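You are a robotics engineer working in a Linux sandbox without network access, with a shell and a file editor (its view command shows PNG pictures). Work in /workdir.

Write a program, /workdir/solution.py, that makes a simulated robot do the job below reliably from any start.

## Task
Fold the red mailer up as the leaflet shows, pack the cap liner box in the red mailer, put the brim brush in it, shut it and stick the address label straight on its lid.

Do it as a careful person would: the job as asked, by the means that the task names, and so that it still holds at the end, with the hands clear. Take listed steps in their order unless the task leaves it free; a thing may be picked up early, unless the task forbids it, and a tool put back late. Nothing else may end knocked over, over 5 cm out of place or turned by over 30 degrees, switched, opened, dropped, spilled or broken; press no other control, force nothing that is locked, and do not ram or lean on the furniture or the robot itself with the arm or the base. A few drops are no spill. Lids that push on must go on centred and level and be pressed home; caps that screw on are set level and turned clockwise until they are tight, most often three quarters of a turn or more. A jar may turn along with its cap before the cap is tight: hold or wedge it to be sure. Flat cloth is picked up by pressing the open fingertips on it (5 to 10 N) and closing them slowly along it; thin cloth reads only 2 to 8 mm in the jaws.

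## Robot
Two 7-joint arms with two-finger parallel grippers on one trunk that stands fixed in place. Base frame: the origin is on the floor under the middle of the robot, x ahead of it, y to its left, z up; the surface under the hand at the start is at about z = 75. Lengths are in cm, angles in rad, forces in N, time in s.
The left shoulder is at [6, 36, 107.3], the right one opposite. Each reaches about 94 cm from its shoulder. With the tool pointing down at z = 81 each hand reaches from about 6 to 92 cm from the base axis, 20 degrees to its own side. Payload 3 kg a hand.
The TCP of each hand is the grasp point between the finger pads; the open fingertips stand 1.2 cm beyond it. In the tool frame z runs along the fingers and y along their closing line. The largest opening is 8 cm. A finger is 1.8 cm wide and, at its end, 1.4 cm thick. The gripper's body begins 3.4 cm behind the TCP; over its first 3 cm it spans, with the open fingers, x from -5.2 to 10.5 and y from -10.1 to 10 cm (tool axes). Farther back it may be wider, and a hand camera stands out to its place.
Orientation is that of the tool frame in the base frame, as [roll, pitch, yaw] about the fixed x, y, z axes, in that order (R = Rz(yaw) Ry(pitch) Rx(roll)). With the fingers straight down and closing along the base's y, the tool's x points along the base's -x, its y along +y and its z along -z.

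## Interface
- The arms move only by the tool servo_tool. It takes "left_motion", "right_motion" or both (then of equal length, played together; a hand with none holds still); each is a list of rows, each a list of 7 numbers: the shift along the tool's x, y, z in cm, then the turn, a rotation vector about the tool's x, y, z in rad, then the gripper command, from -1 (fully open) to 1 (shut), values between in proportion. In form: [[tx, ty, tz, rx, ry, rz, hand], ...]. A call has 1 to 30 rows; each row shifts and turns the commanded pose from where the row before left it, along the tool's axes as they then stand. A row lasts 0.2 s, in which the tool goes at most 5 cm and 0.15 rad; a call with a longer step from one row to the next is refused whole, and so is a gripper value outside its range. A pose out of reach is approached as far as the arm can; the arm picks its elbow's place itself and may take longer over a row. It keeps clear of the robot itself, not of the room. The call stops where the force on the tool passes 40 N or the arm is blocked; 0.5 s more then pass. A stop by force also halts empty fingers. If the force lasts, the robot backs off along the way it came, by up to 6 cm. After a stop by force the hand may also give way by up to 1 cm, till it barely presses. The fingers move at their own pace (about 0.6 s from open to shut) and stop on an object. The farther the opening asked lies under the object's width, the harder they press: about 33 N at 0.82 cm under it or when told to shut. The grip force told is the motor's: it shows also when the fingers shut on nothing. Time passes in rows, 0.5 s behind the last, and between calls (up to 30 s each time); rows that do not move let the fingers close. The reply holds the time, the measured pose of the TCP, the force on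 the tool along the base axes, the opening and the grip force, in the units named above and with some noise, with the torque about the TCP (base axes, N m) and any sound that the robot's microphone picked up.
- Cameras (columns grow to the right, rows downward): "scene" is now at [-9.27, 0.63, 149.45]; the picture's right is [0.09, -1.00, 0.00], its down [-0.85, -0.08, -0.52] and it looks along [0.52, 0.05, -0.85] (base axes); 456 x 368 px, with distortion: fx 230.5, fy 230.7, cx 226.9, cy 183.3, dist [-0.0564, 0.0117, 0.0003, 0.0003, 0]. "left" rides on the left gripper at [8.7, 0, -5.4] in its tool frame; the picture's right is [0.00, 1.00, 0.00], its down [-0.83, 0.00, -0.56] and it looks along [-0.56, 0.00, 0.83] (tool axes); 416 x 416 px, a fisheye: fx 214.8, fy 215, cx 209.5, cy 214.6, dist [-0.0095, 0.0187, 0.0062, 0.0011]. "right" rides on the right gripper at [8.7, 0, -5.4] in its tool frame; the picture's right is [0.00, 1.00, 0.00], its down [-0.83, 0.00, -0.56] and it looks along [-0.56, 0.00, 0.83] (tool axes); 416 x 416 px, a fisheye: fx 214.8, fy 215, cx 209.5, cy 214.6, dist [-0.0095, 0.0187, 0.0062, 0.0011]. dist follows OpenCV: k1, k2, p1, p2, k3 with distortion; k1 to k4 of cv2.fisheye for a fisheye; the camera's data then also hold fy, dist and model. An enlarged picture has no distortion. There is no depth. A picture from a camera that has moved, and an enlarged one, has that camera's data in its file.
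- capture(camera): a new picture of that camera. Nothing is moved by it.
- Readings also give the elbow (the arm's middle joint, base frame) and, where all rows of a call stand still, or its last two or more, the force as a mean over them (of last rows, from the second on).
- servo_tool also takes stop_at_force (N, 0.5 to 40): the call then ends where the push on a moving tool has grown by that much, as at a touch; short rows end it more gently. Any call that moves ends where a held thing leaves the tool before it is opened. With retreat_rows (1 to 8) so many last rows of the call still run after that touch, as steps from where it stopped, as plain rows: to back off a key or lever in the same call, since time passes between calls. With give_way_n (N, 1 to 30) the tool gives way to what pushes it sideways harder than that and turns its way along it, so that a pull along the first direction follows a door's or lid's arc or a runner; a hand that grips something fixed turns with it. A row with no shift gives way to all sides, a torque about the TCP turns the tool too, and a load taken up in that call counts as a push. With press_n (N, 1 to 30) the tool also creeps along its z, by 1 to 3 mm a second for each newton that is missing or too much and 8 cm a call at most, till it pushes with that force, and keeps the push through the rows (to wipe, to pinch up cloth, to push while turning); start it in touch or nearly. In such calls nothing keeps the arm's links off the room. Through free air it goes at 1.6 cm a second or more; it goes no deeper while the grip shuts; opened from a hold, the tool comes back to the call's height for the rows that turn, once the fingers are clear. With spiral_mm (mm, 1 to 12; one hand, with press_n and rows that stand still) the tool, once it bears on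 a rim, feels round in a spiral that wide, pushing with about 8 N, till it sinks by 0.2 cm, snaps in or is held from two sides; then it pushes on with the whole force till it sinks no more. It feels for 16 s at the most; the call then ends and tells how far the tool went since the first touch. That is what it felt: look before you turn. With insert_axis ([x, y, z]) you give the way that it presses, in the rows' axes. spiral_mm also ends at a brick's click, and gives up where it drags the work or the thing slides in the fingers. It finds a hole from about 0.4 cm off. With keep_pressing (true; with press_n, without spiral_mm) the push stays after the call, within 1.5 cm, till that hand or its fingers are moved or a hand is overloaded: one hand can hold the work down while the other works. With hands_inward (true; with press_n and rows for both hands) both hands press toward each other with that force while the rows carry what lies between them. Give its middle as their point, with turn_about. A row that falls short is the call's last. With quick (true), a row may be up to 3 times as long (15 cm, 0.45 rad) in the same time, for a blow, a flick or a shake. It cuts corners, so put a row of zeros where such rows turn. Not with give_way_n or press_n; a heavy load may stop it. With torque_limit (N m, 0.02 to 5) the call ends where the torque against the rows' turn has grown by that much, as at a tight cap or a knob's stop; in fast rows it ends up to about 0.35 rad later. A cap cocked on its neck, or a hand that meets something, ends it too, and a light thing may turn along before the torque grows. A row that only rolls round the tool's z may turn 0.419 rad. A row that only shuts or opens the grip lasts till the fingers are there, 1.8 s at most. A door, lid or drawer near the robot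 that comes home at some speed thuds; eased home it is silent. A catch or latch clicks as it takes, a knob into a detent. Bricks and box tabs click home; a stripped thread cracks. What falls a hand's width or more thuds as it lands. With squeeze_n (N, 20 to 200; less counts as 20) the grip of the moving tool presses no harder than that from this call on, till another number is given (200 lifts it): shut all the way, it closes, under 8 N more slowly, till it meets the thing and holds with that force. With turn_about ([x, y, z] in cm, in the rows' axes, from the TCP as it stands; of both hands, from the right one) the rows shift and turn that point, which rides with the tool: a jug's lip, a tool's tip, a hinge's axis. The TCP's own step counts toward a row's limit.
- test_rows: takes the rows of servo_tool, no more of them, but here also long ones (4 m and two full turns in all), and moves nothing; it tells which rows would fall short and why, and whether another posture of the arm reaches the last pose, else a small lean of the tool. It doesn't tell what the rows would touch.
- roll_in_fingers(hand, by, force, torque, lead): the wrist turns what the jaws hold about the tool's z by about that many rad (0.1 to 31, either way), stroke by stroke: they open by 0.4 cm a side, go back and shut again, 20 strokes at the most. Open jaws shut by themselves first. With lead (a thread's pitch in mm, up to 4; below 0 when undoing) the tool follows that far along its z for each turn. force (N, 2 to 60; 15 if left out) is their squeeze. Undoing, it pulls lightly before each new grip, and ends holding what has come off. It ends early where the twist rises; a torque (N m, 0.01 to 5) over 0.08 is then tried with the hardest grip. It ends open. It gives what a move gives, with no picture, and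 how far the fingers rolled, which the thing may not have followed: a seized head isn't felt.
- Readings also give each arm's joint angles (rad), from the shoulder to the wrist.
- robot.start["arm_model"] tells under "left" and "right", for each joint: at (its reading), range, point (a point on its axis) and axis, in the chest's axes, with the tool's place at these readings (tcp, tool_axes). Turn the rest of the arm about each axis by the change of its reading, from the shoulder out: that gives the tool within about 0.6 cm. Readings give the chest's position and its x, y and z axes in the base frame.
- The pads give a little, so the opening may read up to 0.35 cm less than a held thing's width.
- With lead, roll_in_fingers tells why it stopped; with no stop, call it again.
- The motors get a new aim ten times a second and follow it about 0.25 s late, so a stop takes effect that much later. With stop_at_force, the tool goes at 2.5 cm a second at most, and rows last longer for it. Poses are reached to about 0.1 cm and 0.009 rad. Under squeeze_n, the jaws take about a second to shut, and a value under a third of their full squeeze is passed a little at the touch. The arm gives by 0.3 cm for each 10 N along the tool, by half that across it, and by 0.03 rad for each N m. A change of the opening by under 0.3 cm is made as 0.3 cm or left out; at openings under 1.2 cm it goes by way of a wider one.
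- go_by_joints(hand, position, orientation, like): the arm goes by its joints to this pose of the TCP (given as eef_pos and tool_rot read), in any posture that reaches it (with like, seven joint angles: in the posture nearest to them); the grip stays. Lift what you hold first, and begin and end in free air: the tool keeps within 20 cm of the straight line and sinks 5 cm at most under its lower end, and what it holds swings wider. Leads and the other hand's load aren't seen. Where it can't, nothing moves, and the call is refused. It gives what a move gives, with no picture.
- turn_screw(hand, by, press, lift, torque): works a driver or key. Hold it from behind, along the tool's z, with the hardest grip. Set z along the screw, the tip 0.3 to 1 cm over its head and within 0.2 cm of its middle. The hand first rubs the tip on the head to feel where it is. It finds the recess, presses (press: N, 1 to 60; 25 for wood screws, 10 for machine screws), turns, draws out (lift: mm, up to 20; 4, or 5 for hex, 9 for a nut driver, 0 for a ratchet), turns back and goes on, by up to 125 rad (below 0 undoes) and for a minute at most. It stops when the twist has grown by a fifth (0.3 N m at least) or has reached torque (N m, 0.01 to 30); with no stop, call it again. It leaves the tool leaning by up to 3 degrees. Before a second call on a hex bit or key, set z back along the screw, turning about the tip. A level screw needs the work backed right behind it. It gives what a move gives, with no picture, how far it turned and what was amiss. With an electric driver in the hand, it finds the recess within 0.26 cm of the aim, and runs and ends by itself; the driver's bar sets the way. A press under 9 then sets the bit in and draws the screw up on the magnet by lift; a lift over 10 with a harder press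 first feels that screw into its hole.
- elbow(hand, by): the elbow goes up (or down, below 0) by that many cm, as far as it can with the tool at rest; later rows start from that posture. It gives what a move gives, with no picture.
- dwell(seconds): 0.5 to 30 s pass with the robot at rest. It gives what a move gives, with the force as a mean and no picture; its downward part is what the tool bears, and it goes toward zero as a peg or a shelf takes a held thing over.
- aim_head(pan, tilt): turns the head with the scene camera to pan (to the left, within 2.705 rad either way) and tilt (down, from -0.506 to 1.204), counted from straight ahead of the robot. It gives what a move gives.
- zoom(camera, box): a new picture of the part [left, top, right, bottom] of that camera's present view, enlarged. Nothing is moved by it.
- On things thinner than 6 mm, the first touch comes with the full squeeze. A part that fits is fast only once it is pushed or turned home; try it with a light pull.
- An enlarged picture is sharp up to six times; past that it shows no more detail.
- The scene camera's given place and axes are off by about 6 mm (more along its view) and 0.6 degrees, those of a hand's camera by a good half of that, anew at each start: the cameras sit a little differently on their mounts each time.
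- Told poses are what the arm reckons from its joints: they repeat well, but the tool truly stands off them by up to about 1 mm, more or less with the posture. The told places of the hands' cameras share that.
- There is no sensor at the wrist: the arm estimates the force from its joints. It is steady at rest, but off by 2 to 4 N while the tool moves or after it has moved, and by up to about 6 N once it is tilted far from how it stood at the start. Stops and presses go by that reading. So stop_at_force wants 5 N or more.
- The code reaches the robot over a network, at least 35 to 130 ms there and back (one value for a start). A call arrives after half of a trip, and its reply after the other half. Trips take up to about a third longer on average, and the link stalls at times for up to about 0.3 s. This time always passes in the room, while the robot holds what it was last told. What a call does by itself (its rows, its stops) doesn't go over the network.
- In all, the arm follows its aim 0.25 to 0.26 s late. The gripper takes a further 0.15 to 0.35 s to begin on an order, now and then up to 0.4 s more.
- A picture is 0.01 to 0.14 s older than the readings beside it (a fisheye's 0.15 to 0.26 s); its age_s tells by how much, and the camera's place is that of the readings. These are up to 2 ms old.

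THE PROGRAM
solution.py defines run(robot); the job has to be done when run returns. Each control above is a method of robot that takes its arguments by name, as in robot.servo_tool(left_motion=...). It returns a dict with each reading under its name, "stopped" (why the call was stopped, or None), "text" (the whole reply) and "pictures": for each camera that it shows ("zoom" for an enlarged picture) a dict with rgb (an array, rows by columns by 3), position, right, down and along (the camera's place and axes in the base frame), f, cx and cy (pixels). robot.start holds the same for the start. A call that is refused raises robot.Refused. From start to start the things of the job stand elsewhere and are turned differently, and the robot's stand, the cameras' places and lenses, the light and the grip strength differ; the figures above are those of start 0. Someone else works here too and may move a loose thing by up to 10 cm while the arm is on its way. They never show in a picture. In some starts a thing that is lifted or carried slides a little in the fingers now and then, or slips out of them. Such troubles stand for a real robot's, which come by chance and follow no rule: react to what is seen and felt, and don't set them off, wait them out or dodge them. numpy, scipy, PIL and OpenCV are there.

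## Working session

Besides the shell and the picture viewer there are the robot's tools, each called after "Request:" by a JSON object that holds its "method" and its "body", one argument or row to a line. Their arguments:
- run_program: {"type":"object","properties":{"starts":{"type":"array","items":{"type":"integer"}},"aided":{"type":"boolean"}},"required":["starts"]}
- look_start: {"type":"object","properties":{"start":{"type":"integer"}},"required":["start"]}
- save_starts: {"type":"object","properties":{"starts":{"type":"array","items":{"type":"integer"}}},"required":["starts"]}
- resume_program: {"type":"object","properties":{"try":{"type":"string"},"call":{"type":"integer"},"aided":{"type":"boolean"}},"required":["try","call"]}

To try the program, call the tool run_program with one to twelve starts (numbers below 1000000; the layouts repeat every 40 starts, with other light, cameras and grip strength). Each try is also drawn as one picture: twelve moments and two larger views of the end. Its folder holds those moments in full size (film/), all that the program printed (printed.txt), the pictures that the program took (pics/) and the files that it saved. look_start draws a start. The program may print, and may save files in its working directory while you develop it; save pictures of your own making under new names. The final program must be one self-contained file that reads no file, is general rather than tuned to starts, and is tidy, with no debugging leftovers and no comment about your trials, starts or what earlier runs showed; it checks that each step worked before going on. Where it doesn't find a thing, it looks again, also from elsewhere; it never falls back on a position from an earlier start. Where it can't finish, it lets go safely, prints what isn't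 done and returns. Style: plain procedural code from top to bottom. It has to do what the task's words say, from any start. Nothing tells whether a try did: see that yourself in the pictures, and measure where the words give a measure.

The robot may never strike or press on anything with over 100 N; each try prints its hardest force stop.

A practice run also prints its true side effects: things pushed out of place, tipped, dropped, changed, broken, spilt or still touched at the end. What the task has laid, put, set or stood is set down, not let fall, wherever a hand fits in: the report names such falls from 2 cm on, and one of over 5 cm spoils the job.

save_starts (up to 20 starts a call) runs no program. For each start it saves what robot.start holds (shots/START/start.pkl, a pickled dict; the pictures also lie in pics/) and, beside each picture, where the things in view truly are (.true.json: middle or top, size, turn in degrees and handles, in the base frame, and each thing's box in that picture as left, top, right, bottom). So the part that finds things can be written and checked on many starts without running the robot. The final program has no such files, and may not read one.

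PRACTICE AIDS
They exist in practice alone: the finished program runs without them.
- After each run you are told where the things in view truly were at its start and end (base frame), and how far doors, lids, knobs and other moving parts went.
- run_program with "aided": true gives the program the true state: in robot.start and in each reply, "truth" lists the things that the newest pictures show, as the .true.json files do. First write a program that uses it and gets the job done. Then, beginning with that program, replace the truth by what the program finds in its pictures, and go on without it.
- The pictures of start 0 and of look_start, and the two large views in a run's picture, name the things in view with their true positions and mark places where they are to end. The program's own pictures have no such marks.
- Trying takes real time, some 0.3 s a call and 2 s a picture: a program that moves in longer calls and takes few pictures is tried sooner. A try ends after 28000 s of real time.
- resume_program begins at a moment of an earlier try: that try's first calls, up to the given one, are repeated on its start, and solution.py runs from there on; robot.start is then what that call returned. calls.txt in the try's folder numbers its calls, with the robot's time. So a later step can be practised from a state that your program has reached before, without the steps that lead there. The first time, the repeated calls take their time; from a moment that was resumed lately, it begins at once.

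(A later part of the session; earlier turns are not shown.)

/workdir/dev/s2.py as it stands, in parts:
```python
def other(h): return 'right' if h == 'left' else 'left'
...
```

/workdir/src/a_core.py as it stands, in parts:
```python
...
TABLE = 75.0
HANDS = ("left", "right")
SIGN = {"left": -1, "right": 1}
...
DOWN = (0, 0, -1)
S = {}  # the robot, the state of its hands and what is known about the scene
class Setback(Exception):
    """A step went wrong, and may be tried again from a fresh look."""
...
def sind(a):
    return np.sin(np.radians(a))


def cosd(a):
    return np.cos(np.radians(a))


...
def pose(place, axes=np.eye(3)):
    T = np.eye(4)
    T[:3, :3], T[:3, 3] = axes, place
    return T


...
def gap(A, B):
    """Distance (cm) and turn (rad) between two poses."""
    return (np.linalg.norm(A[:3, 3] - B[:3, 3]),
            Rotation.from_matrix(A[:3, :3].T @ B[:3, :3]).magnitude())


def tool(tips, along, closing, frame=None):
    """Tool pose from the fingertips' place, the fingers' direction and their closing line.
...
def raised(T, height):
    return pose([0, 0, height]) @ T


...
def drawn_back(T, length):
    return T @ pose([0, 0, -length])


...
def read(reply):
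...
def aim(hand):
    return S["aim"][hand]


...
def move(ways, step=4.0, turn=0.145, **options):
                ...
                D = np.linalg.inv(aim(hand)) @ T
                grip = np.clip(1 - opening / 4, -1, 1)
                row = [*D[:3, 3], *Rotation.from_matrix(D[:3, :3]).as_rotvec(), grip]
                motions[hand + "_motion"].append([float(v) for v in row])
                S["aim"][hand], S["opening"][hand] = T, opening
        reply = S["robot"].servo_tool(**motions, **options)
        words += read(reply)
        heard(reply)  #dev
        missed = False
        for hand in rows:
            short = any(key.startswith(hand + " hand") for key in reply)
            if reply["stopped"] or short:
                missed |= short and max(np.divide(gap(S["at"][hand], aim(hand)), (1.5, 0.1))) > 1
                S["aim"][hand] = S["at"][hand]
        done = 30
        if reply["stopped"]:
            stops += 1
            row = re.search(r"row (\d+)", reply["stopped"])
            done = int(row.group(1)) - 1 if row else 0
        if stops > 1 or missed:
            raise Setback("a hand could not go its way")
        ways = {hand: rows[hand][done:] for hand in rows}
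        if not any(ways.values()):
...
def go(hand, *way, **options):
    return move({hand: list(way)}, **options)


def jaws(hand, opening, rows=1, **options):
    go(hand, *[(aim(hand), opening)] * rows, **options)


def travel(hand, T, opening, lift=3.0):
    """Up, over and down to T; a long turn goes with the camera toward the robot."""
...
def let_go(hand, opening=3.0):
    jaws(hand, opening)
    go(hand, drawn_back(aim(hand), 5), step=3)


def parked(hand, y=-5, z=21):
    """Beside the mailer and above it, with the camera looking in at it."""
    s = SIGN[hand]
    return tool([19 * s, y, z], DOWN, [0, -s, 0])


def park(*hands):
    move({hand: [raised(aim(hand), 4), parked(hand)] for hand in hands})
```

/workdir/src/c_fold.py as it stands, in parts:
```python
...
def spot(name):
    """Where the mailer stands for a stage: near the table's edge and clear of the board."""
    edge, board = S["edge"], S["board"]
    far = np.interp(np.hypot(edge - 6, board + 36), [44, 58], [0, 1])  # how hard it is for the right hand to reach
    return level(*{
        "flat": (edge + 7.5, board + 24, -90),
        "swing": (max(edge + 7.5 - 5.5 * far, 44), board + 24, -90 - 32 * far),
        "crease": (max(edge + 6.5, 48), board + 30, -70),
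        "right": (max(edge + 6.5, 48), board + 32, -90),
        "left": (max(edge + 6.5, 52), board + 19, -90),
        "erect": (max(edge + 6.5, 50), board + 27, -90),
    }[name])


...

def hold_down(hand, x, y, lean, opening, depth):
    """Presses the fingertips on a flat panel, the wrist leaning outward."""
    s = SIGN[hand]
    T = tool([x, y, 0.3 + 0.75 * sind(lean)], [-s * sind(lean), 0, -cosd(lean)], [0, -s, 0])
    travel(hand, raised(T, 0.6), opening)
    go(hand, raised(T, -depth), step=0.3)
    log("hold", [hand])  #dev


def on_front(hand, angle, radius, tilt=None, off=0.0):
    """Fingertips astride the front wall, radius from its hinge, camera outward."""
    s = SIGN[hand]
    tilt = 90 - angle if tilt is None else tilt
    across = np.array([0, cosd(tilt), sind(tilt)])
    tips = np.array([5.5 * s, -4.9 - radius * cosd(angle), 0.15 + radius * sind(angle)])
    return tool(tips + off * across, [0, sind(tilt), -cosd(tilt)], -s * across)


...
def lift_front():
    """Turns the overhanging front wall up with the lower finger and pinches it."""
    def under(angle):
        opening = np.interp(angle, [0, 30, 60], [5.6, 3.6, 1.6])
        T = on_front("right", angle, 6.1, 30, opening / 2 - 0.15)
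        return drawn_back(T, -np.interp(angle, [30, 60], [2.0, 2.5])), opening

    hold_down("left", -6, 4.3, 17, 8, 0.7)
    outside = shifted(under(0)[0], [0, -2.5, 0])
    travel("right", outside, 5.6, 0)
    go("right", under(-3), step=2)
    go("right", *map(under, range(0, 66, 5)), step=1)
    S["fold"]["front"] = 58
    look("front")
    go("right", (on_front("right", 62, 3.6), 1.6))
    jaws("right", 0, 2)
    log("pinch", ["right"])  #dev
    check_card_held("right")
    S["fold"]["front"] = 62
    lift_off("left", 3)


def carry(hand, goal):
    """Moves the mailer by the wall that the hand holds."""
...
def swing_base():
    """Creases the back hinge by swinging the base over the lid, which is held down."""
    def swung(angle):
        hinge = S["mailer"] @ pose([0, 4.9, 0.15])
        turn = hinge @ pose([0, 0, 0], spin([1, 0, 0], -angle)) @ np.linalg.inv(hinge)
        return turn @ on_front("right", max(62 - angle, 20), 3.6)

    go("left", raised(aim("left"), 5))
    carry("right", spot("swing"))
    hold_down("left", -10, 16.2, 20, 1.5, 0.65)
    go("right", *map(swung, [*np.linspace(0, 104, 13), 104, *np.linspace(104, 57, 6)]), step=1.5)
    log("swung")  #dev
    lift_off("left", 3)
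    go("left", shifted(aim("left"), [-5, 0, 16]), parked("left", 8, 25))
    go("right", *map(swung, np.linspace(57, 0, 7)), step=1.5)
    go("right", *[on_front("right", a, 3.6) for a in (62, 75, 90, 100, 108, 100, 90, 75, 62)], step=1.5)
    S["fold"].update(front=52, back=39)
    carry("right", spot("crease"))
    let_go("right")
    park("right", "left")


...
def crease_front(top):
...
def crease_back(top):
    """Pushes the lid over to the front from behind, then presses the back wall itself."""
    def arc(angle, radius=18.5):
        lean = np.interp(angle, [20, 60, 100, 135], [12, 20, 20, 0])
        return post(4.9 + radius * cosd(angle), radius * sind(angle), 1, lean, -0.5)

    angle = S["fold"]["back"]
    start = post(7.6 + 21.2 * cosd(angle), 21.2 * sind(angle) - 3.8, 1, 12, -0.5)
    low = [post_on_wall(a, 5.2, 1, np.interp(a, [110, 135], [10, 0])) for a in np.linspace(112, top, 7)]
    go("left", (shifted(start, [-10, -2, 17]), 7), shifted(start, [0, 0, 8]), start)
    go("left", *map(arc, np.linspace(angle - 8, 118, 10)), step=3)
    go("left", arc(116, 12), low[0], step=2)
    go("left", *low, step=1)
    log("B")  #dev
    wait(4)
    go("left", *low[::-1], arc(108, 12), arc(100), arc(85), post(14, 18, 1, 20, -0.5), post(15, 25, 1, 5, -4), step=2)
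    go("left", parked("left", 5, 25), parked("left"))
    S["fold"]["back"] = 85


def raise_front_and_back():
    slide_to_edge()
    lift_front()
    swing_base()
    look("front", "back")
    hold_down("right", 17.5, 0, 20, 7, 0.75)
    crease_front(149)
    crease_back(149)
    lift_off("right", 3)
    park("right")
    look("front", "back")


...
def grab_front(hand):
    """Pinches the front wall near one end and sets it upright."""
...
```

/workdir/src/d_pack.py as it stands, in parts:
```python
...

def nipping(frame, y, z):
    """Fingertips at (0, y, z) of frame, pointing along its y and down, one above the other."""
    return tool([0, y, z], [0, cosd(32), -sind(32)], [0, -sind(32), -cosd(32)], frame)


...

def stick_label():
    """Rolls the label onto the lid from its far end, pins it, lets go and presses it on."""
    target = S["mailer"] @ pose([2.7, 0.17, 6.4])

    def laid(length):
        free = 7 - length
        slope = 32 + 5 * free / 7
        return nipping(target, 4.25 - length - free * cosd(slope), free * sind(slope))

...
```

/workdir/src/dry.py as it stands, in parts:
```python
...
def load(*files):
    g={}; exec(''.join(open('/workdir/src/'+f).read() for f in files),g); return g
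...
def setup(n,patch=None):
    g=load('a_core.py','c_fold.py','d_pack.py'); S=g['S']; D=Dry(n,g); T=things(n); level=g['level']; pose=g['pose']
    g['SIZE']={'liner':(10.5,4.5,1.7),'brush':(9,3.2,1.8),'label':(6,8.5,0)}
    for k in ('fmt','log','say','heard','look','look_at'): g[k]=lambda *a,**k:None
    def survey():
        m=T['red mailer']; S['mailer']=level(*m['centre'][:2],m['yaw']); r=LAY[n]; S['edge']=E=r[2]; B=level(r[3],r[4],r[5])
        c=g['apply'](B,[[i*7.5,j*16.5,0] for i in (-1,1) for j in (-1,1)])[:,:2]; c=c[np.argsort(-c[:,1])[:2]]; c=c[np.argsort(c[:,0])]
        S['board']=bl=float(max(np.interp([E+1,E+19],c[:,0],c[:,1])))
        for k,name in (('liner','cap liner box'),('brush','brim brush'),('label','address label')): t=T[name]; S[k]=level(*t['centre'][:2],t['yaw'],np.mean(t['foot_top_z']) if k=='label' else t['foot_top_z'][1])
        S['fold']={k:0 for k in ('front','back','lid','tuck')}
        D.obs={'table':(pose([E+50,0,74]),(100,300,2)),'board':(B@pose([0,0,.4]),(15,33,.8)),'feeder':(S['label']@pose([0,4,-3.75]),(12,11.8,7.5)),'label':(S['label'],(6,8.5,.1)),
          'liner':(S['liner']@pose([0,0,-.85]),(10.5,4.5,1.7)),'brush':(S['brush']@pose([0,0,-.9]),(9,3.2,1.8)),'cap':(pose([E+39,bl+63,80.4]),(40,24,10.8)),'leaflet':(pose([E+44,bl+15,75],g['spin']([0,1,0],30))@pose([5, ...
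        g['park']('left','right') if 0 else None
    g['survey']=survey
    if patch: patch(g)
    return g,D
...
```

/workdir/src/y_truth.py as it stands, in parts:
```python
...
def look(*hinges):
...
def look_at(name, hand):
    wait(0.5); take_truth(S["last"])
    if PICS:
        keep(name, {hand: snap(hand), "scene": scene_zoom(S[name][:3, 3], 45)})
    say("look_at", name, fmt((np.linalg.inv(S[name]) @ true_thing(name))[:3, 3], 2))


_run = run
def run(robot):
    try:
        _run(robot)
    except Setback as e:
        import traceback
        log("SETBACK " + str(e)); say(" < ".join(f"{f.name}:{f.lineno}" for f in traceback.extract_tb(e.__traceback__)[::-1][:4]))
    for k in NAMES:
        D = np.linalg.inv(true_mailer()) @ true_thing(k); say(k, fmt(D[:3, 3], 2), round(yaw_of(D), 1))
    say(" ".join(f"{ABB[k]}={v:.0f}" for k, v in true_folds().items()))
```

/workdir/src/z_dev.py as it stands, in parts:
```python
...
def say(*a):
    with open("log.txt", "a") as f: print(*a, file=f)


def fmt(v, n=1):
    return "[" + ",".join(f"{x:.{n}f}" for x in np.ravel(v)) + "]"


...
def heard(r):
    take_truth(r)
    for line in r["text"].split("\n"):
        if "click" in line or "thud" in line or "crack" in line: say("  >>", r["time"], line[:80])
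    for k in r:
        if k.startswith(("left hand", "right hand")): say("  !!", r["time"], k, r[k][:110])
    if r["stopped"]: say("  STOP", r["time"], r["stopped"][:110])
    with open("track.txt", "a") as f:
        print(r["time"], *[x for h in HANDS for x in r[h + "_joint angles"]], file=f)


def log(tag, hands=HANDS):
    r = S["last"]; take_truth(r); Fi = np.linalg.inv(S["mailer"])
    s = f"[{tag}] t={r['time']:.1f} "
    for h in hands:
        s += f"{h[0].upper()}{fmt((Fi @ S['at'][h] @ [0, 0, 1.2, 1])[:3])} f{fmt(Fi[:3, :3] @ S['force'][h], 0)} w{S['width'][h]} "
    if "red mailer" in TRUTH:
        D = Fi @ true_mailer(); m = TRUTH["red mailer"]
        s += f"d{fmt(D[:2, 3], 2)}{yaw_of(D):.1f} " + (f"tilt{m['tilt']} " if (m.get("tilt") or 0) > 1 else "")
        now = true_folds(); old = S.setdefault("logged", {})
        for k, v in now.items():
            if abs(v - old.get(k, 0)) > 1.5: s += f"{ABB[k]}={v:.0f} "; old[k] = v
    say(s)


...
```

```bash
cd /workdir; ./ll 2
```

```text
== 074_start11 336 596.1 s zo
edge 50.0 board 3.6
[look] t=23.7 d[-0.53,0.00]-1.0 
[hold] t=28.3 L[-6.0,4.3,0.6] f[0,-7,17] w7.94 d[-0.00,0.10]0.0 
[look] t=37.7 d[-0.01,0.40]1.0 tilt3 F=56 Lw=2 Lb=3 Lo=3 
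[pinch] t=40.5 R[5.5,-6.6,3.4] f[-2,-2,2] w0.29 d[0.00,0.00]-1.0 tilt2 F=61 
[carried] t=46.2 R[5.5,-6.5,3.4] f[-2,1,3] w0.29 d[-0.08,0.07]-1.0 tilt2 F=59 Lb=1 Lo=1 
[hold] t=50.3 L[-10.0,16.2,0.6] f[3,-5,14] w1.46 d[-0.08,0.07]-1.0 tilt2 
[swung] t=58.2 L[-10.2,16.4,0.6] f[-2,4,11] w1.46 R[5.5,-1.2,12.0] f[1,-1,2] w0.29 d[-0.09,2.54]0.0 tilt53 F=24 B=48 lid=5 Lo=-1 
[carried] t=72.4 R[5.5,-6.6,3.4] f[-1,-1,2] w0.29 d[-0.15,-0.05]0.0 F=60 B=39 
[look] t=79.0 d[-0.15,-0.05]0.0 F=49 
[hold] t=83.8 R[17.4,0.2,0.6] f[-2,-5,12] w7.0 d[0.03,0.09]0.0 
[F] t=92.1 L[1.6,-1.7,3.4] f[-2,-8,16] w6.93 R[17.4,0.2,0.6] f[-2,-1,9] w6.98 d[0.04,0.41]-1.0 F=141 Lf=-6 Rf=-6 
[B] t=119.6 L[1.5,1.9,4.1] f[-4,11,21] w7.04 R[17.5,0.2,0.7] f[1,-4,10] w7.0 d[0.32,1.16]-4.0 F=84 B=143 lid=11 Lf=-4 Lb=-10 Rf=-4 Rb=-10 
[look] t=138.9 d[0.32,1.16]-4.0 F=74 B=86 lid=5 Lw=0 Rb=-13 
[grab] t=146.0 L[-5.4,-4.9,4.4] f[1,2,4] w0.29 d[0.10,-0.03]-0.0 F=90 Lb=-13 
  drift left [0.358,0.003] 147.1
[carried] t=149.6 L[-5.6,-4.8,4.4] f[2,-1,5] w0.29 d[-0.13,0.00]0.0 B=84 
[ears] t=182.4 R[18.5,1.4,5.2] f[-0,-2,1] w7.99 d[0.00,0.00]0.0 B=79 Rf=86 Rb=82 
[raised] t=192.2 R[11.2,-1.1,11.1] f[-1,-0,-1] w6.82 d[0.00,0.00]0.0 B=75 Lb=-9 Ro=53 Rt=8 Ri=7 
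  drift left [0.317,0.005] 204.2
[look] t=204.2 d[0.10,0.00]0.0 F=84 Ro=23 Rt=1 Ri=1 
[grab] t=210.8 R[5.5,-4.8,4.2] f[2,-2,0] w0.29 d[0.00,0.10]0.0 F=90 
[carried] t=215.3 R[5.5,-4.9,4.2] f[-0,-2,0] w0.29 d[-0.03,0.10]0.0 
  drift right [0.214,0.006] 245.6
[ears] t=247.9 L[-18.7,1.9,5.5] f[1,0,-0] w7.99 d[-0.10,0.00]0.0 Lf=88 Lb=84 
[raised] t=258.3 L[-9.5,-1.2,11.1] f[0,1,-1] w5.72 d[0.00,-0.10]0.0 Lo=65 Lt=7 Li=6 
[look] t=271.4 d[0.00,-0.10]0.0 B=84 tuck=6 Lo=29 Lt=1 Li=1 
[cage] t=283.5 L[-7.2,-1.2,3.2] f[-0,1,3] w2.75 d[-0.10,0.00]0.0 Lb=89 Lo=90 Lt=90 Li=61 
  STOP 287.9 stopped in row 3 (left hand): the held thing left the tool; the commanded pose is now the measured one
  >> 291.6 heard: click
[press] t=291.6 L[-7.8,-1.1,1.9] f[-3,-3,14] w1.15 d[0.10,0.10]0.0 B=86 Lt=83 Li=97 
CLICK True
[carried] t=299.0 R[5.5,-5.0,4.3] f[-1,0,-2] w0.29 d[-0.03,0.00]0.0 lid=3 
[look] t=304.1 d[0.07,0.20]1.0 B=88 tuck=1 
[tuck] t=310.2 L[-3.7,4.7,19.0] f[-1,-0,2] w0.29 d[0.00,0.00]-0.0 
[cage] t=323.8 R[7.2,-1.3,3.4] f[-0,0,3] w2.75 d[0.01,0.30]-0.0 tuck=-1 Rf=89 Rb=89 Ro=89 Rt=99 Ri=50 
[press] t=331.2 R[7.6,-1.2,2.7] f[5,-6,18] w1.67 d[0.01,0.40]-0.0 lid=4 Rt=78 Ri=89 
[press] t=338.6 R[7.7,-1.1,2.2] f[1,-3,12] w1.21 d[-0.09,0.50]-0.0 Rt=70 Ri=106 
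  STOP 340.3 stopped in row 4 (right hand): the held thing left the tool; the commanded pose is now the measured one
  >> 346.8 heard: click
[press] t=346.8 R[7.7,-1.1,1.9] f[-1,-3,10] w1.12 d[-0.19,0.50]-0.0 Rt=84 Ri=96 
CLICK True
[look] t=353.0 d[-0.09,0.40]-0.0 
[wing] t=362.2 L[-3.7,4.3,19.0] f[-0,-0,2] w0.29 R[3.8,2.2,11.8] f[3,-1,1] w0.0 d[-0.10,0.10]-0.0 Rw=158 
  drift left [0.210,0.006] 366.9
[look] t=379.5 d[0.00,0.10]-0.0 Rw=91 
[tuck] t=385.4 R[3.6,4.1,19.0] f[-0,-3,-0] w0.29 d[0.00,0.00]-0.0 
[wing] t=394.0 L[-3.7,2.2,11.7] f[-0,-2,2] w0.0 R[3.6,4.1,19.0] f[-0,-2,-0] w0.29 d[0.10,-0.00]-0.0 B=90 Lw=158 
[look] t=408.0 d[0.00,0.00]-0.0 Lw=92 
[hold] t=420.1 R[7.8,0.2,7.3] f[2,-2,15] w7.0 d[0.00,0.00]-0.0 
[tuck] t=425.9 L[-3.5,4.1,18.9] f[-0,1,2] w0.29 d[0.00,0.00]-0.0 Rt=87 Ri=93 
[look] t=446.9 d[0.00,0.00]-0.0 lid=-55 tuck=52 
plan liner [(np.float64(-1.14), 'left'), (np.float64(-1.82), 'left'), (np.float64(-2.42), 'left')]
look_at liner [0.00,0.00,0.00]
[gripped] t=462.1 L[31.2,9.9,2.2] f[1,1,-0] w4.39 d[0.00,0.00]-0.0 
  drift left [0.219,0.005] 468.5
[down] t=472.4 L[-3.9,0.3,4.0] f[0,0,2] w4.39 d[0.20,-0.10]-1.0 
plan brush [(np.float64(-0.17), 'left'), (np.float64(-0.24), 'left'), (np.float64(-0.31), 'left')]
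look_at brush [0.00,0.00,0.00]
[gripped] t=491.2 L[35.2,3.5,1.4] f[-0,0,0] w3.11 d[0.00,0.00]-0.0 
[down] t=500.0 L[-0.1,0.3,2.9] f[-2,0,2] w3.11 d[0.00,0.00]-0.0 
[hold] t=518.3 R[7.8,0.1,7.3] f[-0,-1,15] w7.0 d[0.00,0.00]-0.0 Rt=90 Ri=90 
[l65] t=530.9 L[0.5,-1.4,7.5] f[-0,-1,4] w5.6 R[7.7,0.1,7.2] f[-1,-2,10] w7.0 d[0.10,0.20]-1.0 lid=70 tuck=102 Rt=95 Ri=84 
[press] t=535.4 L[0.5,-3.6,6.3] f[-1,-1,8] w7.52 R[7.7,0.1,7.2] f[-0,-1,10] w7.0 d[0.10,-0.20]1.0 lid=92 tuck=88 
[look] t=546.9 d[0.10,-0.20]1.0 
look_at label [0.00,0.00,0.00]
[pin] t=574.3 L[2.1,3.0,6.9] f[-0,-1,11] w0.0 R[2.7,-2.0,7.8] f[-0,0,1] w0.04 d[-0.00,-0.10]0.0 
[dab] t=581.2 L[2.6,3.7,6.9] f[-2,-1,11] w0.0 d[-0.00,-0.10]0.0 
[dab] t=583.0 L[2.7,2.2,6.8] f[2,-3,11] w0.0 d[-0.00,-0.10]0.0 
[dab] t=584.9 L[2.6,0.8,6.8] f[-1,-3,12] w0.0 d[-0.00,-0.10]0.0 
[dab] t=586.7 L[2.7,-0.6,6.7] f[0,-3,13] w0.0 d[0.00,0.00]0.0 
[dab] t=588.6 L[2.6,-2.0,6.6] f[2,-2,11] w0.0 d[0.00,0.10]0.0 
[dab] t=590.5 L[2.7,-3.2,6.6] f[-1,-3,12] w0.0 d[0.01,0.20]0.0 
[look] t=595.6 d[0.01,0.20]0.0 
liner [-0.69,0.42,2.00] 1.0
brush [0.01,0.20,3.80] 0.0
label [2.62,0.61,6.25] 0.0
F=89 B=91 lid=92 tuck=88 Lw=92 Lf=89 Lb=89 Lo=90 Lt=83 Li=96 Rw=91 Rf=89 Rb=89 Ro=90 Rt=95 Ri=85
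== 074_start3 79 137.1 s ser
edge 35.0 board -1.9
[look] t=22.2 d[1.04,0.80]-5.0 
[hold] t=26.7 L[-6.0,4.3,0.5] f[1,-5,21] w7.99 d[0.00,-0.00]0.0 
[look] t=35.4 d[-0.03,0.40]1.0 F=59 
[pinch] t=37.9 R[5.4,-7.0,4.0] f[4,-7,10] w0.28 d[0.00,0.00]0.0 F=61 
[carried] t=42.4 R[5.4,-6.6,3.8] f[2,-1,10] w0.3 d[0.02,0.60]-0.2 F=58 
[hold] t=46.8 L[-9.9,16.2,0.6] f[2,-5,14] w1.53 d[0.02,0.60]-0.2 
[swung] t=54.8 L[-10.1,16.5,0.6] f[-1,2,12] w1.51 R[5.5,-1.3,11.9] f[-0,-0,0] w0.28 d[0.05,2.80]0.8 tilt49 F=28 B=49 
[carried] t=68.8 R[5.5,-6.7,3.9] f[2,-4,11] w0.28 d[0.02,0.52]0.0 F=60 B=36 
[look] t=75.6 d[0.08,0.40]0.0 F=49 
[hold] t=80.1 R[17.5,0.0,0.6] f[0,-5,15] w6.95 d[-0.09,0.03]0.0 
[F] t=88.1 L[1.5,-1.6,3.3] f[-2,-10,15] w6.98 R[17.5,0.1,0.6] f[-1,-0,12] w6.96 d[-0.05,0.44]-1.0 F=141 Lf=-6 Rf=-6 
  STOP 112.1 stopped in row 4 (left hand): the force on the tool passed its limit at 40 N (the readings are from after the 
[B] t=116.0 L[1.6,1.9,4.0] f[-4,7,26] w7.02 R[17.5,0.1,0.6] f[0,-0,0] w6.97 d[0.38,1.35]-1.0 F=84 B=144 lid=6 Lb=-12 Rb=-12 
  drift right [0.806,0.002] 120.6
[look] t=134.2 d[0.69,-3.66]17.0 F=73 B=87 lid=1 Lb=-18 Rb=-18 
  !! 137.1 left hand out of reach, approached as far as the arm can row 3 (row 3: the arm would meet the robot's body; short by 3.1 cm and 0.087 rad)
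[SETBACK a hand could not go its way] t=137.1 L[-13.1,-0.7,17.3] f[0,0,-0] w4.94 R[17.1,-6.6,21.0] f[-0,0,0] w6.97 d[0.00,0.00]0.0 
move:184 < go:191 < grab_front:438 < erect_sides:583
liner [32.94,-15.93,2.50] -31.0
brush [29.21,-22.39,2.60] -31.0
label [38.61,-6.43,8.30] -31.0
F=73 B=87 lid=1 tuck=0 Lw=0 Lf=-7 Lb=-18 Lo=0 Lt=0 Li=0 Rw=0 Rf=-7 Rb=-18 Ro=0 Rt=-0 Ri=0
09:44:02
```

```bash
cd /workdir; cat > show <<'E'
#!/usr/bin/env python3
# show RUN i j k ... : the views of saved looks side by side
import sys,glob,pickle,cv2,numpy as np
d=glob.glob(f'/workdir/runs/{sys.argv[1]}*')[0]; ims=[]
for i in sys.argv[2:]:
    L=pickle.load(open(f'{d}/look{int(i):02d}.pkl','rb'))
    row=[cv2.resize(L['views'][k]['rgb'],(330,330),interpolation=cv2.INTER_AREA) if k in L['views'] else np.zeros((330,330,3),np.uint8) for k in ('left','scene','right')]
    im=np.hstack(row); cv2.putText(im,f"{i} t{L['time']}",(335,16),0,0.5,(255,255,0),1); ims.append(im)
if len(ims)>3:
    ims=[cv2.resize(x,(750,250),interpolation=cv2.INTER_AREA) for x in ims]; ims+=[np.zeros_like(ims[0])]*(len(ims)%2); ims=[np.hstack(ims[i:i+2]) for i in range(0,len(ims),2)]
cv2.imwrite('/workdir/m.png',np.vstack(ims)[...,::-1])
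E
chmod +x show; ./show 074_start3 6; cp m.png m1.png; ./show 074_start11 6; python -c "
import cv2,numpy as np; cv2.imwrite('m.png',np.vstack([cv2.imread('m1.png'),cv2.imread('m.png')]))"; sed -n 30,42p runs/074_start3/calls.txt | cut -c1-150; ls runs/074_start11/look* | wc -l
```

```text
30 29.9 s servo_tool
31 30.9 s servo_tool
32 34.3 s servo_tool
33 35.4 s dwell
34 35.5 s capture
35 35.6 s capture
36 35.7 s zoom
37 36.5 s servo_tool
38 37.9 s servo_tool
39 39.5 s servo_tool
40 41.2 s servo_tool
41 42.4 s servo_tool
42 45.2 s servo_tool
30
```

View /workdir/m.png

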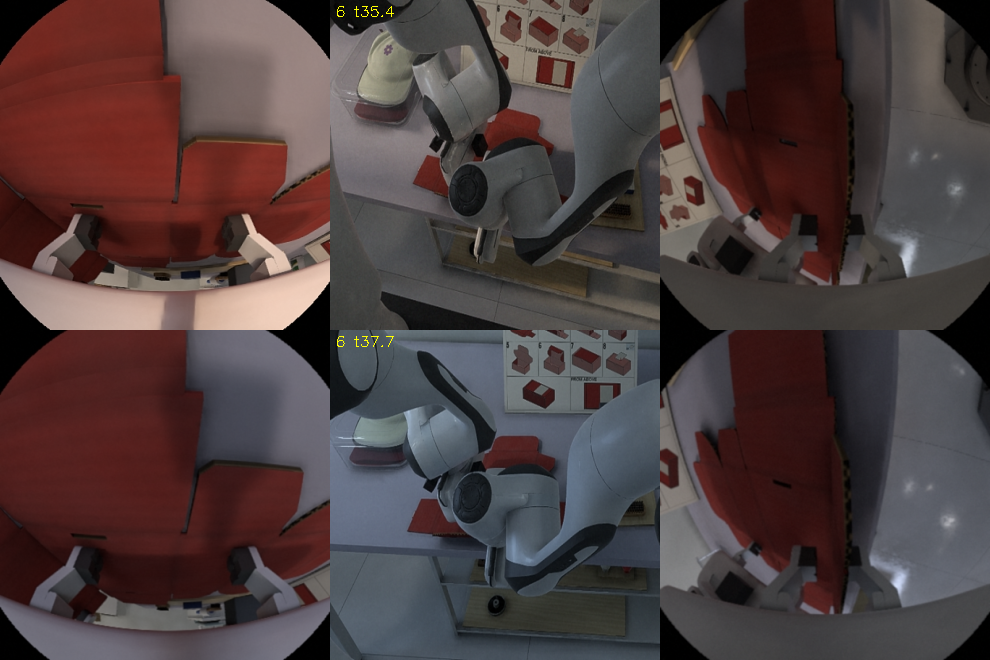

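```bash
cd /workdir/src; cat >> z_dev.py <<'E'


class Tape:
    """records the replies; replays those of an earlier try up to the resumed call"""
    def __init__(s, robot, path=None, upto=0):
        s.robot, s.Refused, s.old, s.n, s.upto = robot, robot.Refused, [], 0, upto
        if path:
            import glob
            with open(glob.glob(f"/workdir/runs/{path}*/tape.pkl")[0], "rb") as f:
                for _ in range(upto + 1): s.old.append(pickle.load(f))
        s.out = open("tape.pkl", "wb")
        s.start = s.pass_on("start", {}, lambda: robot.start)

    def pass_on(s, name, kw, call):
        if s.old:
            was, _, reply = s.old.pop(0)
            assert was == name, (s.n, was, name)
            for p in (reply.get("pictures") or {}).values(): p["rgb"] = cv2.imdecode(p["rgb"], 1)
            if not s.old: say("--- resumed")
        else:
            reply = call()
        copy = dict(reply); copy["pictures"] = {k: dict(p, rgb=cv2.imencode(".png", p["rgb"])[1]) for k, p in (reply.get("pictures") or {}).items()}
        pickle.dump((name, kw, copy), s.out); s.out.flush(); S["call"] = s.n; s.n += 1
        return reply

    def __getattr__(s, name):
        return lambda **kw: s.pass_on(name, kw, lambda: getattr(s.robot, name)(**kw))


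REPLAY = (None, 0)
E
python - <<'E'
s=open('y_truth.py').read()
s=s.replace("        _run(robot)\n","        _run(Tape(robot, *REPLAY))\n")
open('y_truth.py','w').write(s)
s=open('z_dev.py').read()
s=s.replace('''s = f"[{tag}] t={r['time']:.1f} "''','''s = f"[{tag}] #{S.get('call')} "''').replace('say("  >>", r["time"]','say("  >>", S["call"]').replace('say("  !!", r["time"]','say("  !!", S["call"]').replace('say("  STOP", r["time"]','say("  STOP", S["call"]')
open('z_dev.py','w').write(s)
s=open('../ll').read().replace('t=[0-9.]+','#[0-9]+'); open('../ll','w').write(s)
s=open('c_fold.py').read()
s=s.replace('''    look("front")
    go("right", (on_front("right", 62, 3.6), 1.6))
''','''    log("lifted")  #dev
    look("front")
    go("right", (on_front("right", 62, 3.6), 1.6))
    log("astride")  #dev
''').replace('log("pinch", ["right"])','log("pinch")')
a=s.index("def hold_down"); b=s.index("def on_front")
s=s[:a]+'''def bear_down(hand, T, force):
    """Lowers the hand, which is just above T, till it presses there with that force."""
    free, depth = S["force"][hand][2], force / 45
    for _ in range(5):
        go(hand, raised(T, -depth), step=0.3)
        load = S["force"][hand][2] - free
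        if load > force - 3:
            log("hold", [hand])  #dev
            return
        depth += min((force - load) / 30, 0.4)
    raise Setback("there is nothing under the fingers to hold down")


def hold_down(hand, x, y, lean, opening, force):
    """Presses the fingertips on a flat panel, the wrist leaning outward."""
    s = SIGN[hand]
    T = tool([x, y, 0.3 + 0.75 * sind(lean)], [-s * sind(lean), 0, -cosd(lean)], [0, -s, 0])
    travel(hand, raised(T, 1), opening)
    bear_down(hand, T, force)


'''+s[b:]
s=s.replace('hold_down("left", -6, 4.3, 17, 8, 0.7)','hold_down("left", -6, 4.3, 17, 8, 22)').replace('hold_down("left", -10, 16.2, 20, 1.5, 0.65)','hold_down("left", -10, 16.2, 20, 1.5, 18)')
s=s.replace('''    hold_down("right", 17.5, 0, 20, 7, 0.75)
    crease_front(149)
''','''    hold_down("right", 17.5, 0, 20, 7, 24)
    crease_front(149)
    look("front", "back")
''')
open('c_fold.py','w').write(s)
s=open('a_core.py').read()
a=s.index("        missed = False\n"); b=s.index("        done = 30")
s=s[:a]+'''        missed = False
        for hand in HANDS:
            short = any(key.startswith(hand + " hand") for key in reply)
            if reply["stopped"] or short:
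                missed |= short and max(np.divide(gap(S["at"][hand], aim(hand)), (1.5, 0.1))) > 1
                S["aim"][hand] = S["at"][hand]
'''+s[b:]
open('a_core.py','w').write(s)
E
cat > /tmp/stop.py <<'E'

def erect_sides(): raise Setback("enough")
PICS=False
E
./mk /tmp/stop.py
```

```text
(no output)
```

Request:
{"method": "run_program", "body": {
  "starts": [3],
  "aided": true
}}

```text
start 3: the program ran to its end; ended at 134 s after 58 calls; force stops 0; side effects: none; picture: runs/075_start3/film.png
truly, at the start (base frame, cm): red mailer middle [49.7, 20.3, 75.1], turned -111.0 degrees; cap liner box middle [52.3, -9.6, 76.6], turned -84.0 degrees; red mailer inside top [50.1, 20.2, 75.3], turned -111.0 degrees; brim brush middle [44.9, -10.5, 76.7], turned -84.0 degrees; address label middle [63.3, -8.4, 83.3], turned -84.0 degrees; red mailer left outer wall middle [53.9, 30.9, 75.1], turned to -0.0 degrees (shut 90.0, open 0.0); cap brush middle [65.9, -32.8, 76.6], turned -62.0 degrees; red mailer left wall top middle [55.2, 34.1, 75.1], turned to -0.0 degrees (shut 90.0, open 0.0); red mailer left back ear middle [60.7, 26.9, 75.1], turned to 0.0 degrees (shut 90.0, open 0.0); red mailer left front ear middle [46.2, 32.6, 75.1], turned to -0.0 degrees (shut 90.0, open 0.0); red mailer left inner wall middle [56.4, 37.1, 75.1], turned to -0.0 degrees (shut 90.0, open 0.0); red mailer back wall middle [57.2, 17.4, 75.1], turned to -0.0 degrees (shut 90.0, open 0.0); label feeder middle [67.3, -8.0, 79.5], turned -84.0 degrees; red mailer front wall middle [42.4, 23.2, 75.1], turned to 0.0 degrees (shut 90.0, open 0.0); red mailer left lid wing middle [67.8, 23.3, 75.1], turned to 0.0 degrees (shut 90.0, open 0.0); parcel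 board middle [57.8, -9.0, 75.4], turned -84.0 degrees
truly, at the end (base frame, cm): red mailer middle [49.3, 28.6, 75.2], turned -72.0 degrees; cap liner box middle [52.3, -9.6, 76.6], turned -84.0 degrees; red mailer inside top [49.6, 28.7, 75.3], turned -72.0 degrees; brim brush middle [44.9, -10.5, 76.7], turned -84.0 degrees; address label middle [63.3, -8.4, 83.3], turned -84.0 degrees; red mailer right lid wing middle [56.6, 21.0, 83.3], turned to -1.4 degrees (shut 90.0, open 0.0); red mailer left lid wing middle [50.8, 39.0, 83.3], turned to -1.4 degrees (shut 90.0, open 0.0); red mailer tuck flap middle [48.7, 28.4, 88.4], turned to -15.6 degrees (shut 90.0, open 0.0); red mailer right front ear middle [45.6, 16.8, 77.1], turned to -2.6 degrees (shut 90.0, open 0.0); red mailer left front ear middle [39.5, 36.1, 77.1], turned to -2.6 degrees (shut 90.0, open 0.0); red mailer right inner wall middle [54.8, 11.3, 75.1], turned to 0.2 degrees (shut 90.0, open 0.0); red mailer left inner wall middle [43.8, 45.8, 75.2], turned to -0.0 degrees (shut 90.0, open 0.0); red mailer right wall top middle [53.8, 14.5, 75.2], turned to -0.2 degrees (shut 90.0, open 0.0); red mailer left wall top middle [44.8, 42.7, 75.2], turned to 0.0 degrees (shut 90.0, open 0.0); red mailer right outer wall middle [52.7, 17.7, 75.2], turned to 0.0 degrees (shut 90.0, open 0.0); red mailer left outer wall middle [45.8, 39.4, 75.2], turned to 0.0 degrees (shut 90.0, open 0.0)
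truly, parts that move: red mailer left outer wall turns from 90 (shut) to 0 (open) degrees: -0 at the start, -0 to 0.8 on the way, 0 at the end; red mailer left wall top turns from 90 (shut) to 0 (open) degrees: -0 at the start, -0 to -0 on the way, 0 at the end; red mailer left back ear turns from 90 (shut) to 0 (open) degrees: 0 at the start, 0 to 1.4 on the way, 1.3 at the end; red mailer left front ear turns from 90 (shut) to 0 (open) degrees: -0 at the start, -17 to 0.5 on the way, -2.6 at the end; red mailer left inner wall turns from 90 (shut) to 0 (open) degrees: -0 at the start, -0 to -0 on the way, -0 at the end; red mailer back wall turns from 90 (shut) to 0 (open) degrees: -0 at the start, -0 to 113.3 on the way, 56.4 at the end; red mailer front wall turns from 90 (shut) to 0 (open) degrees: 0 at the start, 0 to 144.2 on the way, 44.4 at the end; red mailer left lid wing turns from 90 (shut) to 0 (open) degrees: 0 at the start, -1.5 to 1.4 on the way, -1.4 at the end
```

```bash
cd /workdir; ./ll 1; ls -la runs/075*/tape.pkl
```

```text
== 075_start3 58 134.3 s dwe
edge 35.0 board -1.9
[look] #12 d[1.14,0.90]-5.0 
[hold] #15 L[-6.0,4.3,0.5] f[2,-7,23] w7.97 d[-0.10,-0.01]0.0 
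[lifted] #18 L[-6.1,4.6,0.5] f[-0,2,18] w7.97 R[5.6,-6.1,4.2] f[5,-8,8] w1.72 d[-0.13,0.39]1.0 F=59 
[look] #19 d[-0.13,0.39]1.0 
[astride] #20 L[-5.9,4.3,0.5] f[-1,2,19] w7.97 R[5.5,-7.0,3.9] f[6,-10,10] w1.73 d[0.00,0.00]0.0 F=55 
[pinch] #21 L[-6.0,4.4,0.5] f[-1,3,18] w7.97 R[5.5,-7.0,4.0] f[6,-8,12] w0.29 d[0.00,0.00]0.0 F=62 
[carried] #24 R[5.5,-6.6,3.8] f[2,-1,10] w0.29 d[0.02,0.60]-0.2 F=58 
[hold] #27 L[-10.0,16.2,0.6] f[1,-6,16] w1.54 d[0.02,0.70]-0.2 
[swung] #29 L[-10.2,16.5,0.6] f[-1,3,13] w1.53 R[5.5,-1.3,11.9] f[3,-1,2] w0.28 d[0.05,2.80]-0.2 tilt49 F=29 B=48 
[carried] #34 R[5.4,-6.6,3.9] f[2,-3,9] w0.28 d[0.02,0.52]-1.0 F=60 B=36 
[look] #38 d[-0.11,0.46]0.0 F=49 
[hold] #42 R[17.5,0.0,0.6] f[2,-10,24] w7.0 d[0.03,0.09]0.0 
[F] #44 L[1.3,-1.7,3.3] f[-5,-10,16] w6.98 R[17.5,0.2,0.6] f[-1,-3,20] w7.0 d[-0.02,0.54]-1.0 F=141 Lf=-6 Rf=-6 
[look] #48 d[-0.02,0.54]-1.0 F=84 
[B] #52 L[1.5,1.8,3.6] f[-1,1,16] w7.02 R[17.5,0.0,0.6] f[-1,-2,21] w6.95 d[0.07,0.51]-1.0 F=24 B=73 lid=137 tuck=-31 Rf=-2 
  drift left [0.211,0.004] 134.3
[look] #58 d[0.13,0.38]-1.0 F=44 B=56 lid=84 tuck=-16 Lf=-3 
[SETBACK enough] #58 L[-19.2,-5.6,21.1] f[0,0,-0] w7.04 R[18.9,-5.2,21.0] f[-0,0,-1] w6.97 d[0.00,-0.00]0.0 
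erect_sides:1062 < run:874 < run:1054
liner [37.26,-8.95,2.50] -12.0
brush [35.83,-16.27,2.60] -12.0
label [39.52,1.88,8.30] -12.0
F=44 B=56 lid=84 tuck=-16 Lw=-1 Lf=-3 Lb=1 Lo=0 Lt=0 Li=-0 Rw=-1 Rf=-3 Rb=0 Ro=0 Rt=-0 Ri=0
09:51:11
-rw-r--r-- 1 agent agent 971797 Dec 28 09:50 runs/075_start3/tape.pkl
```

```bash
cd /workdir; cat > tape <<'E'
#!/usr/bin/env python3
# tape RUN a b : calls a..b of a try
import sys,glob,pickle,numpy as np
g={}; exec(open('/workdir/src/a_core.py').read()+open('/workdir/src/z_dev.py').read(),g); fmt=g['fmt']
f=open(glob.glob(f'/workdir/runs/{sys.argv[1]}*/tape.pkl')[0],'rb'); old={}
for i in range(int(sys.argv[3])+1):
    try: name,kw,r=pickle.load(f)
    except EOFError: break
    g['take_truth'](r); now=g['true_folds'](); ch=' '.join(f"{g['ABB'][k]}={v:.0f}" for k,v in now.items() if abs(v-old.get(k,0))>1.5); old.update({k:v for k,v in now.items() if abs(v-old.get(k,0))>1.5})
    if i<int(sys.argv[2]) or name in('capture','zoom'): continue
    F=g['true_mailer'](); Fi=np.linalg.inv(F); s=f"{i} {name[:5]} n{len(kw.get('left_motion') or kw.get('right_motion') or [])} "
    for h in g['HANDS']:
        if len(sys.argv)>4 and h[0] not in sys.argv[4]: continue
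        T=g['pose'](r[h+'_eef_pos'],g['Rotation'].from_euler('xyz',r[h+'_tool_rot']).as_matrix())
        s+=f"{h[0].upper()}{'*' if h+'_motion' in kw else ''}{fmt((Fi@T@[0,0,1.2,1])[:3])} f{fmt(Fi[:3,:3]@r[h+'_wrist_force'],0)} m{fmt(Fi[:3,:3]@r[h+'_ft_torque'],1)} w{r[h+'_width']} "
    print(s,f"@{fmt(F[:2,3])}{g['yaw_of'](F):.0f}",ch)
E
chmod +x tape; ./tape 075 16 22; ./tape 075 49 54 l
```

```text
16 servo n9 L[-5.9,4.3,0.5] f[2,-7,23] m[-0.2,0.1,-0.1] w7.97 R*[5.7,-10.2,-0.2] f[1,0,1] m[-0.2,0.1,0.1] w5.64  @[43.4,21.1]-95 
17 servo n2 L[-5.9,4.3,0.5] f[1,-7,24] m[-0.1,0.1,-0.1] w7.97 R*[5.6,-7.7,-0.5] f[0,0,1] m[-0.2,-0.0,0.1] w5.64  @[43.4,21.1]-95 
18 servo n14 L[-5.9,4.3,0.5] f[-0,2,19] m[-0.2,0.1,0.1] w7.97 R*[5.6,-6.6,4.2] f[5,-8,8] m[-0.1,-0.0,0.2] w1.72  @[43.8,21.1]-94 F=59
19 dwell n0 L[-5.9,4.3,0.5] f[-0,2,19] m[-0.2,0.1,0.1] w7.97 R[5.6,-6.6,4.2] f[4,-8,8] m[-0.1,-0.1,0.2] w1.72  @[43.8,21.1]-94 
20 servo n1 L[-5.9,4.3,0.5] f[-1,2,19] m[-0.2,0.1,0.1] w7.97 R*[5.5,-7.0,3.9] f[6,-10,10] m[-0.1,0.1,0.0] w1.73  @[43.8,21.1]-94 F=55
21 servo n2 L[-6.0,4.4,0.5] f[-1,3,18] m[-0.2,0.1,0.1] w7.97 R*[5.5,-7.0,4.0] f[6,-8,12] m[-0.2,0.1,0.1] w0.29  @[43.8,21.1]-94 F=62
22 servo n4 L*[-5.7,3.4,2.8] f[1,2,-1] m[-0.3,-0.1,-0.1] w7.97 R[5.5,-7.2,3.9] f[1,-2,6] m[0.4,0.2,0.2] w0.28  @[44.4,21.2]-94 F=59
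49 servo n18 L*[-0.6,25.6,8.7] f[1,1,0] m[-0.2,0.1,-0.1] w7.04  @[48.9,28.6]-71 
50 servo n20 L*[-0.7,-2.7,16.3] f[1,2,-1] m[-0.0,0.2,0.0] w7.04  @[48.8,28.5]-71 B=113 lid=7
51 servo n8 L*[1.1,3.8,5.2] f[-5,2,8] m[0.1,0.2,0.0] w7.13  @[49.4,28.7]-72 B=47 lid=129 tuck=-7
52 servo n7 L*[1.4,1.3,3.6] f[-1,1,16] m[0.1,-0.1,0.1] w7.02  @[49.4,28.7]-72 F=24 B=73 lid=137 tuck=-31 Rf=-2
53 dwell n0 L[1.4,1.3,3.5] f[-1,0,14] m[0.1,-0.1,0.1] w7.02  @[49.4,28.7]-72 F=22 tuck=-33
54 servo n27 L*[-4.5,15.3,25.0] f[2,1,-1] m[-0.2,0.1,-0.1] w7.04  @[49.4,28.7]-72 F=44 B=56 lid=84 tuck=-16
```

View /workdir/runs/075_start3/film.png

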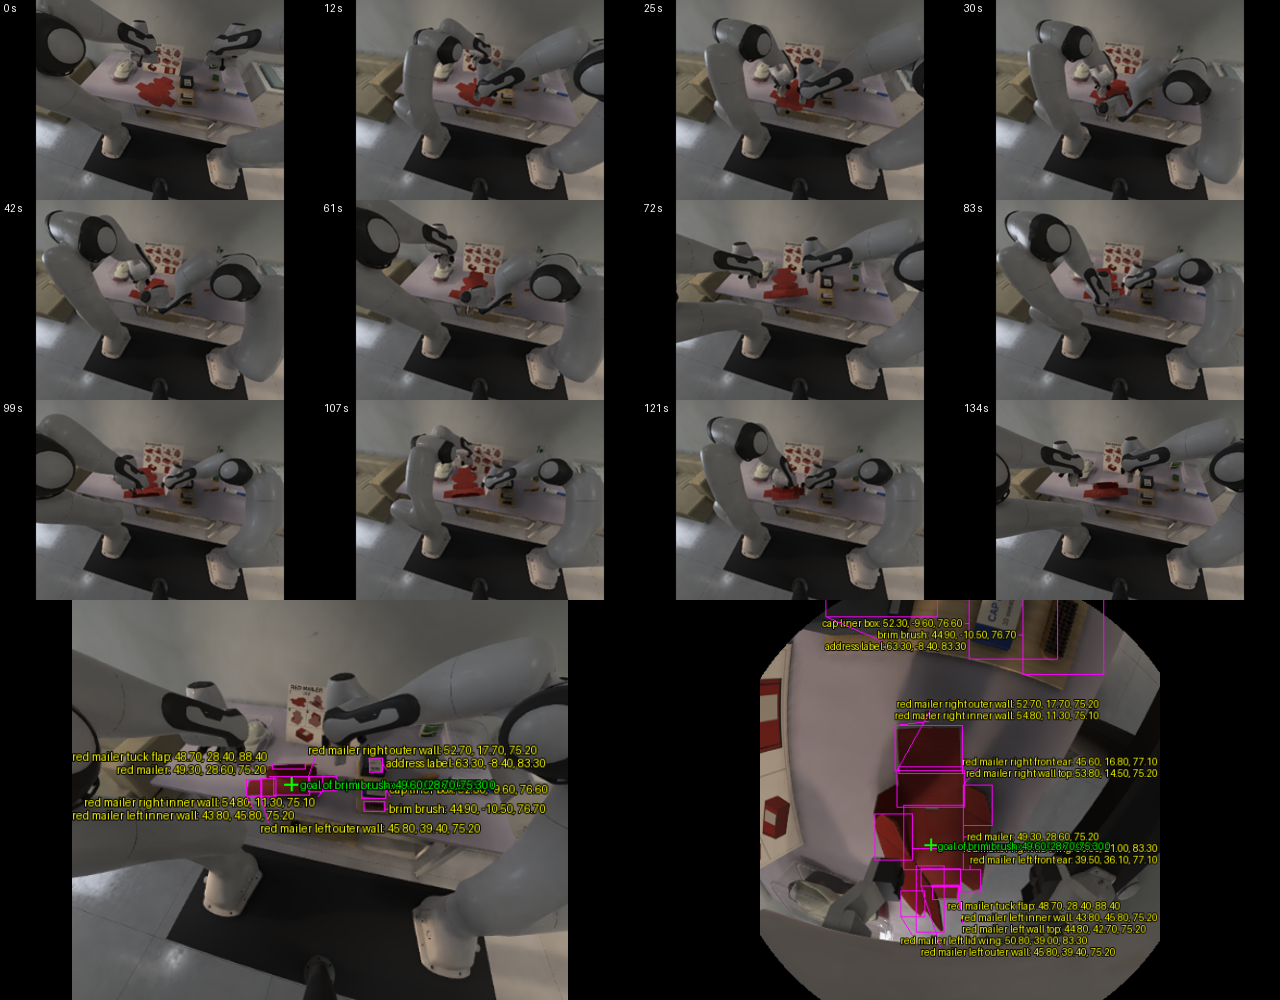

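```bash
cd /workdir/src; python - <<'E'
s=open('c_fold.py').read()
s=s.replace('''        opening = np.interp(angle, [0, 30, 60], [5.6, 3.6, 1.6])
        T = on_front("right", angle, 6.1, 30, opening / 2 - 0.15)
        return drawn_back(T, -np.interp(angle, [30, 60], [2.0, 2.5])), opening
''','''        opening = np.interp(angle, [0, 30, 60], [5.6, 3.6, 1.6])
        return drawn_back(on_front("right", angle, 6.1, 30, opening / 2 - 0.15), -2), opening
''').replace('''    go("right", *map(under, range(0, 66, 5)), step=1)
''','''    go("right", *map(under, range(0, 50, 5)), *[(on_front("right", 64, r, 38, 0.85), 2) for r in (4.2, 3.6)], step=1)
''').replace('''(on_front("right", 62, 3.6), 1.6))''','''(on_front("right", 62, 3.6), 1.2))''')
s=s.replace("lean = np.interp(angle, [20, 60, 100, 135], [12, 20, 20, 0])","lean = np.interp(angle, [20, 60], [12, 20])")
s=s.replace("np.interp(a, [110, 135], [10, 0])) for a in np.linspace(112, top, 7)]","np.interp(a, [116, 142], [20, 0])) for a in np.linspace(116, top, 7)]")
s=s.replace('''def erect_sides():
''','''def erect_sides():
    if S["mailer"][0, 3] < 52:
        grab_front("right")
        look()
        carry("right", spot("right"))
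        let_go("right")
        park("right", "left")
        look("front")
''').replace('''"right": (max(edge + 6.5, 48), board + 32, -90),''','''"right": (max(edge + 6.5, 50), board + 32, -90),''')
open('c_fold.py','w').write(s)
s=open('a_core.py').read()
s=s.replace('''    return tool([19 * s, y, z], DOWN, [0, -s, 0])
''','''    T = tool([19 * s, y, z], DOWN, [0, -s, 0])
    return pose([max(45 - T[0, 3], 0), 0, 0]) @ T
''')
open('a_core.py','w').write(s)
s=open('d_pack.py').read()
a=s.index("def nipping"); b=s.index("def stick_label")
s=s[:a]+'''def nipping(frame, y, z, pitch=32):
    """Fingertips at (0, y, z) of frame, pointing along its y and down, one above the other."""
    return tool([0, y, z], [0, cosd(pitch), -sind(pitch)], [0, -sind(pitch), -cosd(pitch)], frame)


def facing_robot(T, height):
    """Straight down over the place of T, the camera toward the robot."""
    return tool([*T[:2, 3], TABLE + height], DOWN, [0, 1, 0], np.eye(4))


def take_label():
    """Pinches the end that stands out from the feeder and peels the label off."""
    label = S["label"]
    pitch = 32 if label[0, 1] > -0.5 else 58
    above = nipping(label, -6, 11, pitch)
    go("right", (raised(aim("right"), max(TABLE + 24 - aim("right")[2, 3], 0)), 3.5), facing_robot(above, 22), above)
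    go("right", nipping(label, -5.5, 0.5, pitch))
    look_at("label", "right")
    go("right", nipping(label, -2.75, 0.5, pitch), step=1)
    jaws("right", 0, 4)
    go("right", *[nipping(label, y, z, pitch) for y, z in ((-2.6, 1.2), (-2.3, 2.5), (-1.9, 4), (-1.9, 6))], step=0.6)
    go("right", nipping(label, -4, 14, pitch), step=2)
    if label[0, 1] < 0.5:
        go("right", facing_robot(aim("right"), 24))


'''+s[b:]
open('d_pack.py','w').write(s)
E
export OMP_NUM_THREADS=1; python dry.py
```

```text
end setback 40 0:0.0there is nothing under the fingers to hold down 1:0.0 10:0.0 11:0.0 12:0.0 13:0.0 14:0.0
slide_to_edge L:leaflet 2 39:-2.11 3:-0.3
slide_to_edge near 2 7:-6.8(5, 4) 11:2.1
slide_to_edge farR 1 7:0.7
slide_to_edge R:feeder 2 9:0.12 36:0.3
slide_to_edge L:cap 3 29:-1.52 32:-0.1 24:0.6
slide_to_edge tightL 2 31:-30.3 30:-29.7
lift_front tightL 1 31:-29.5
```

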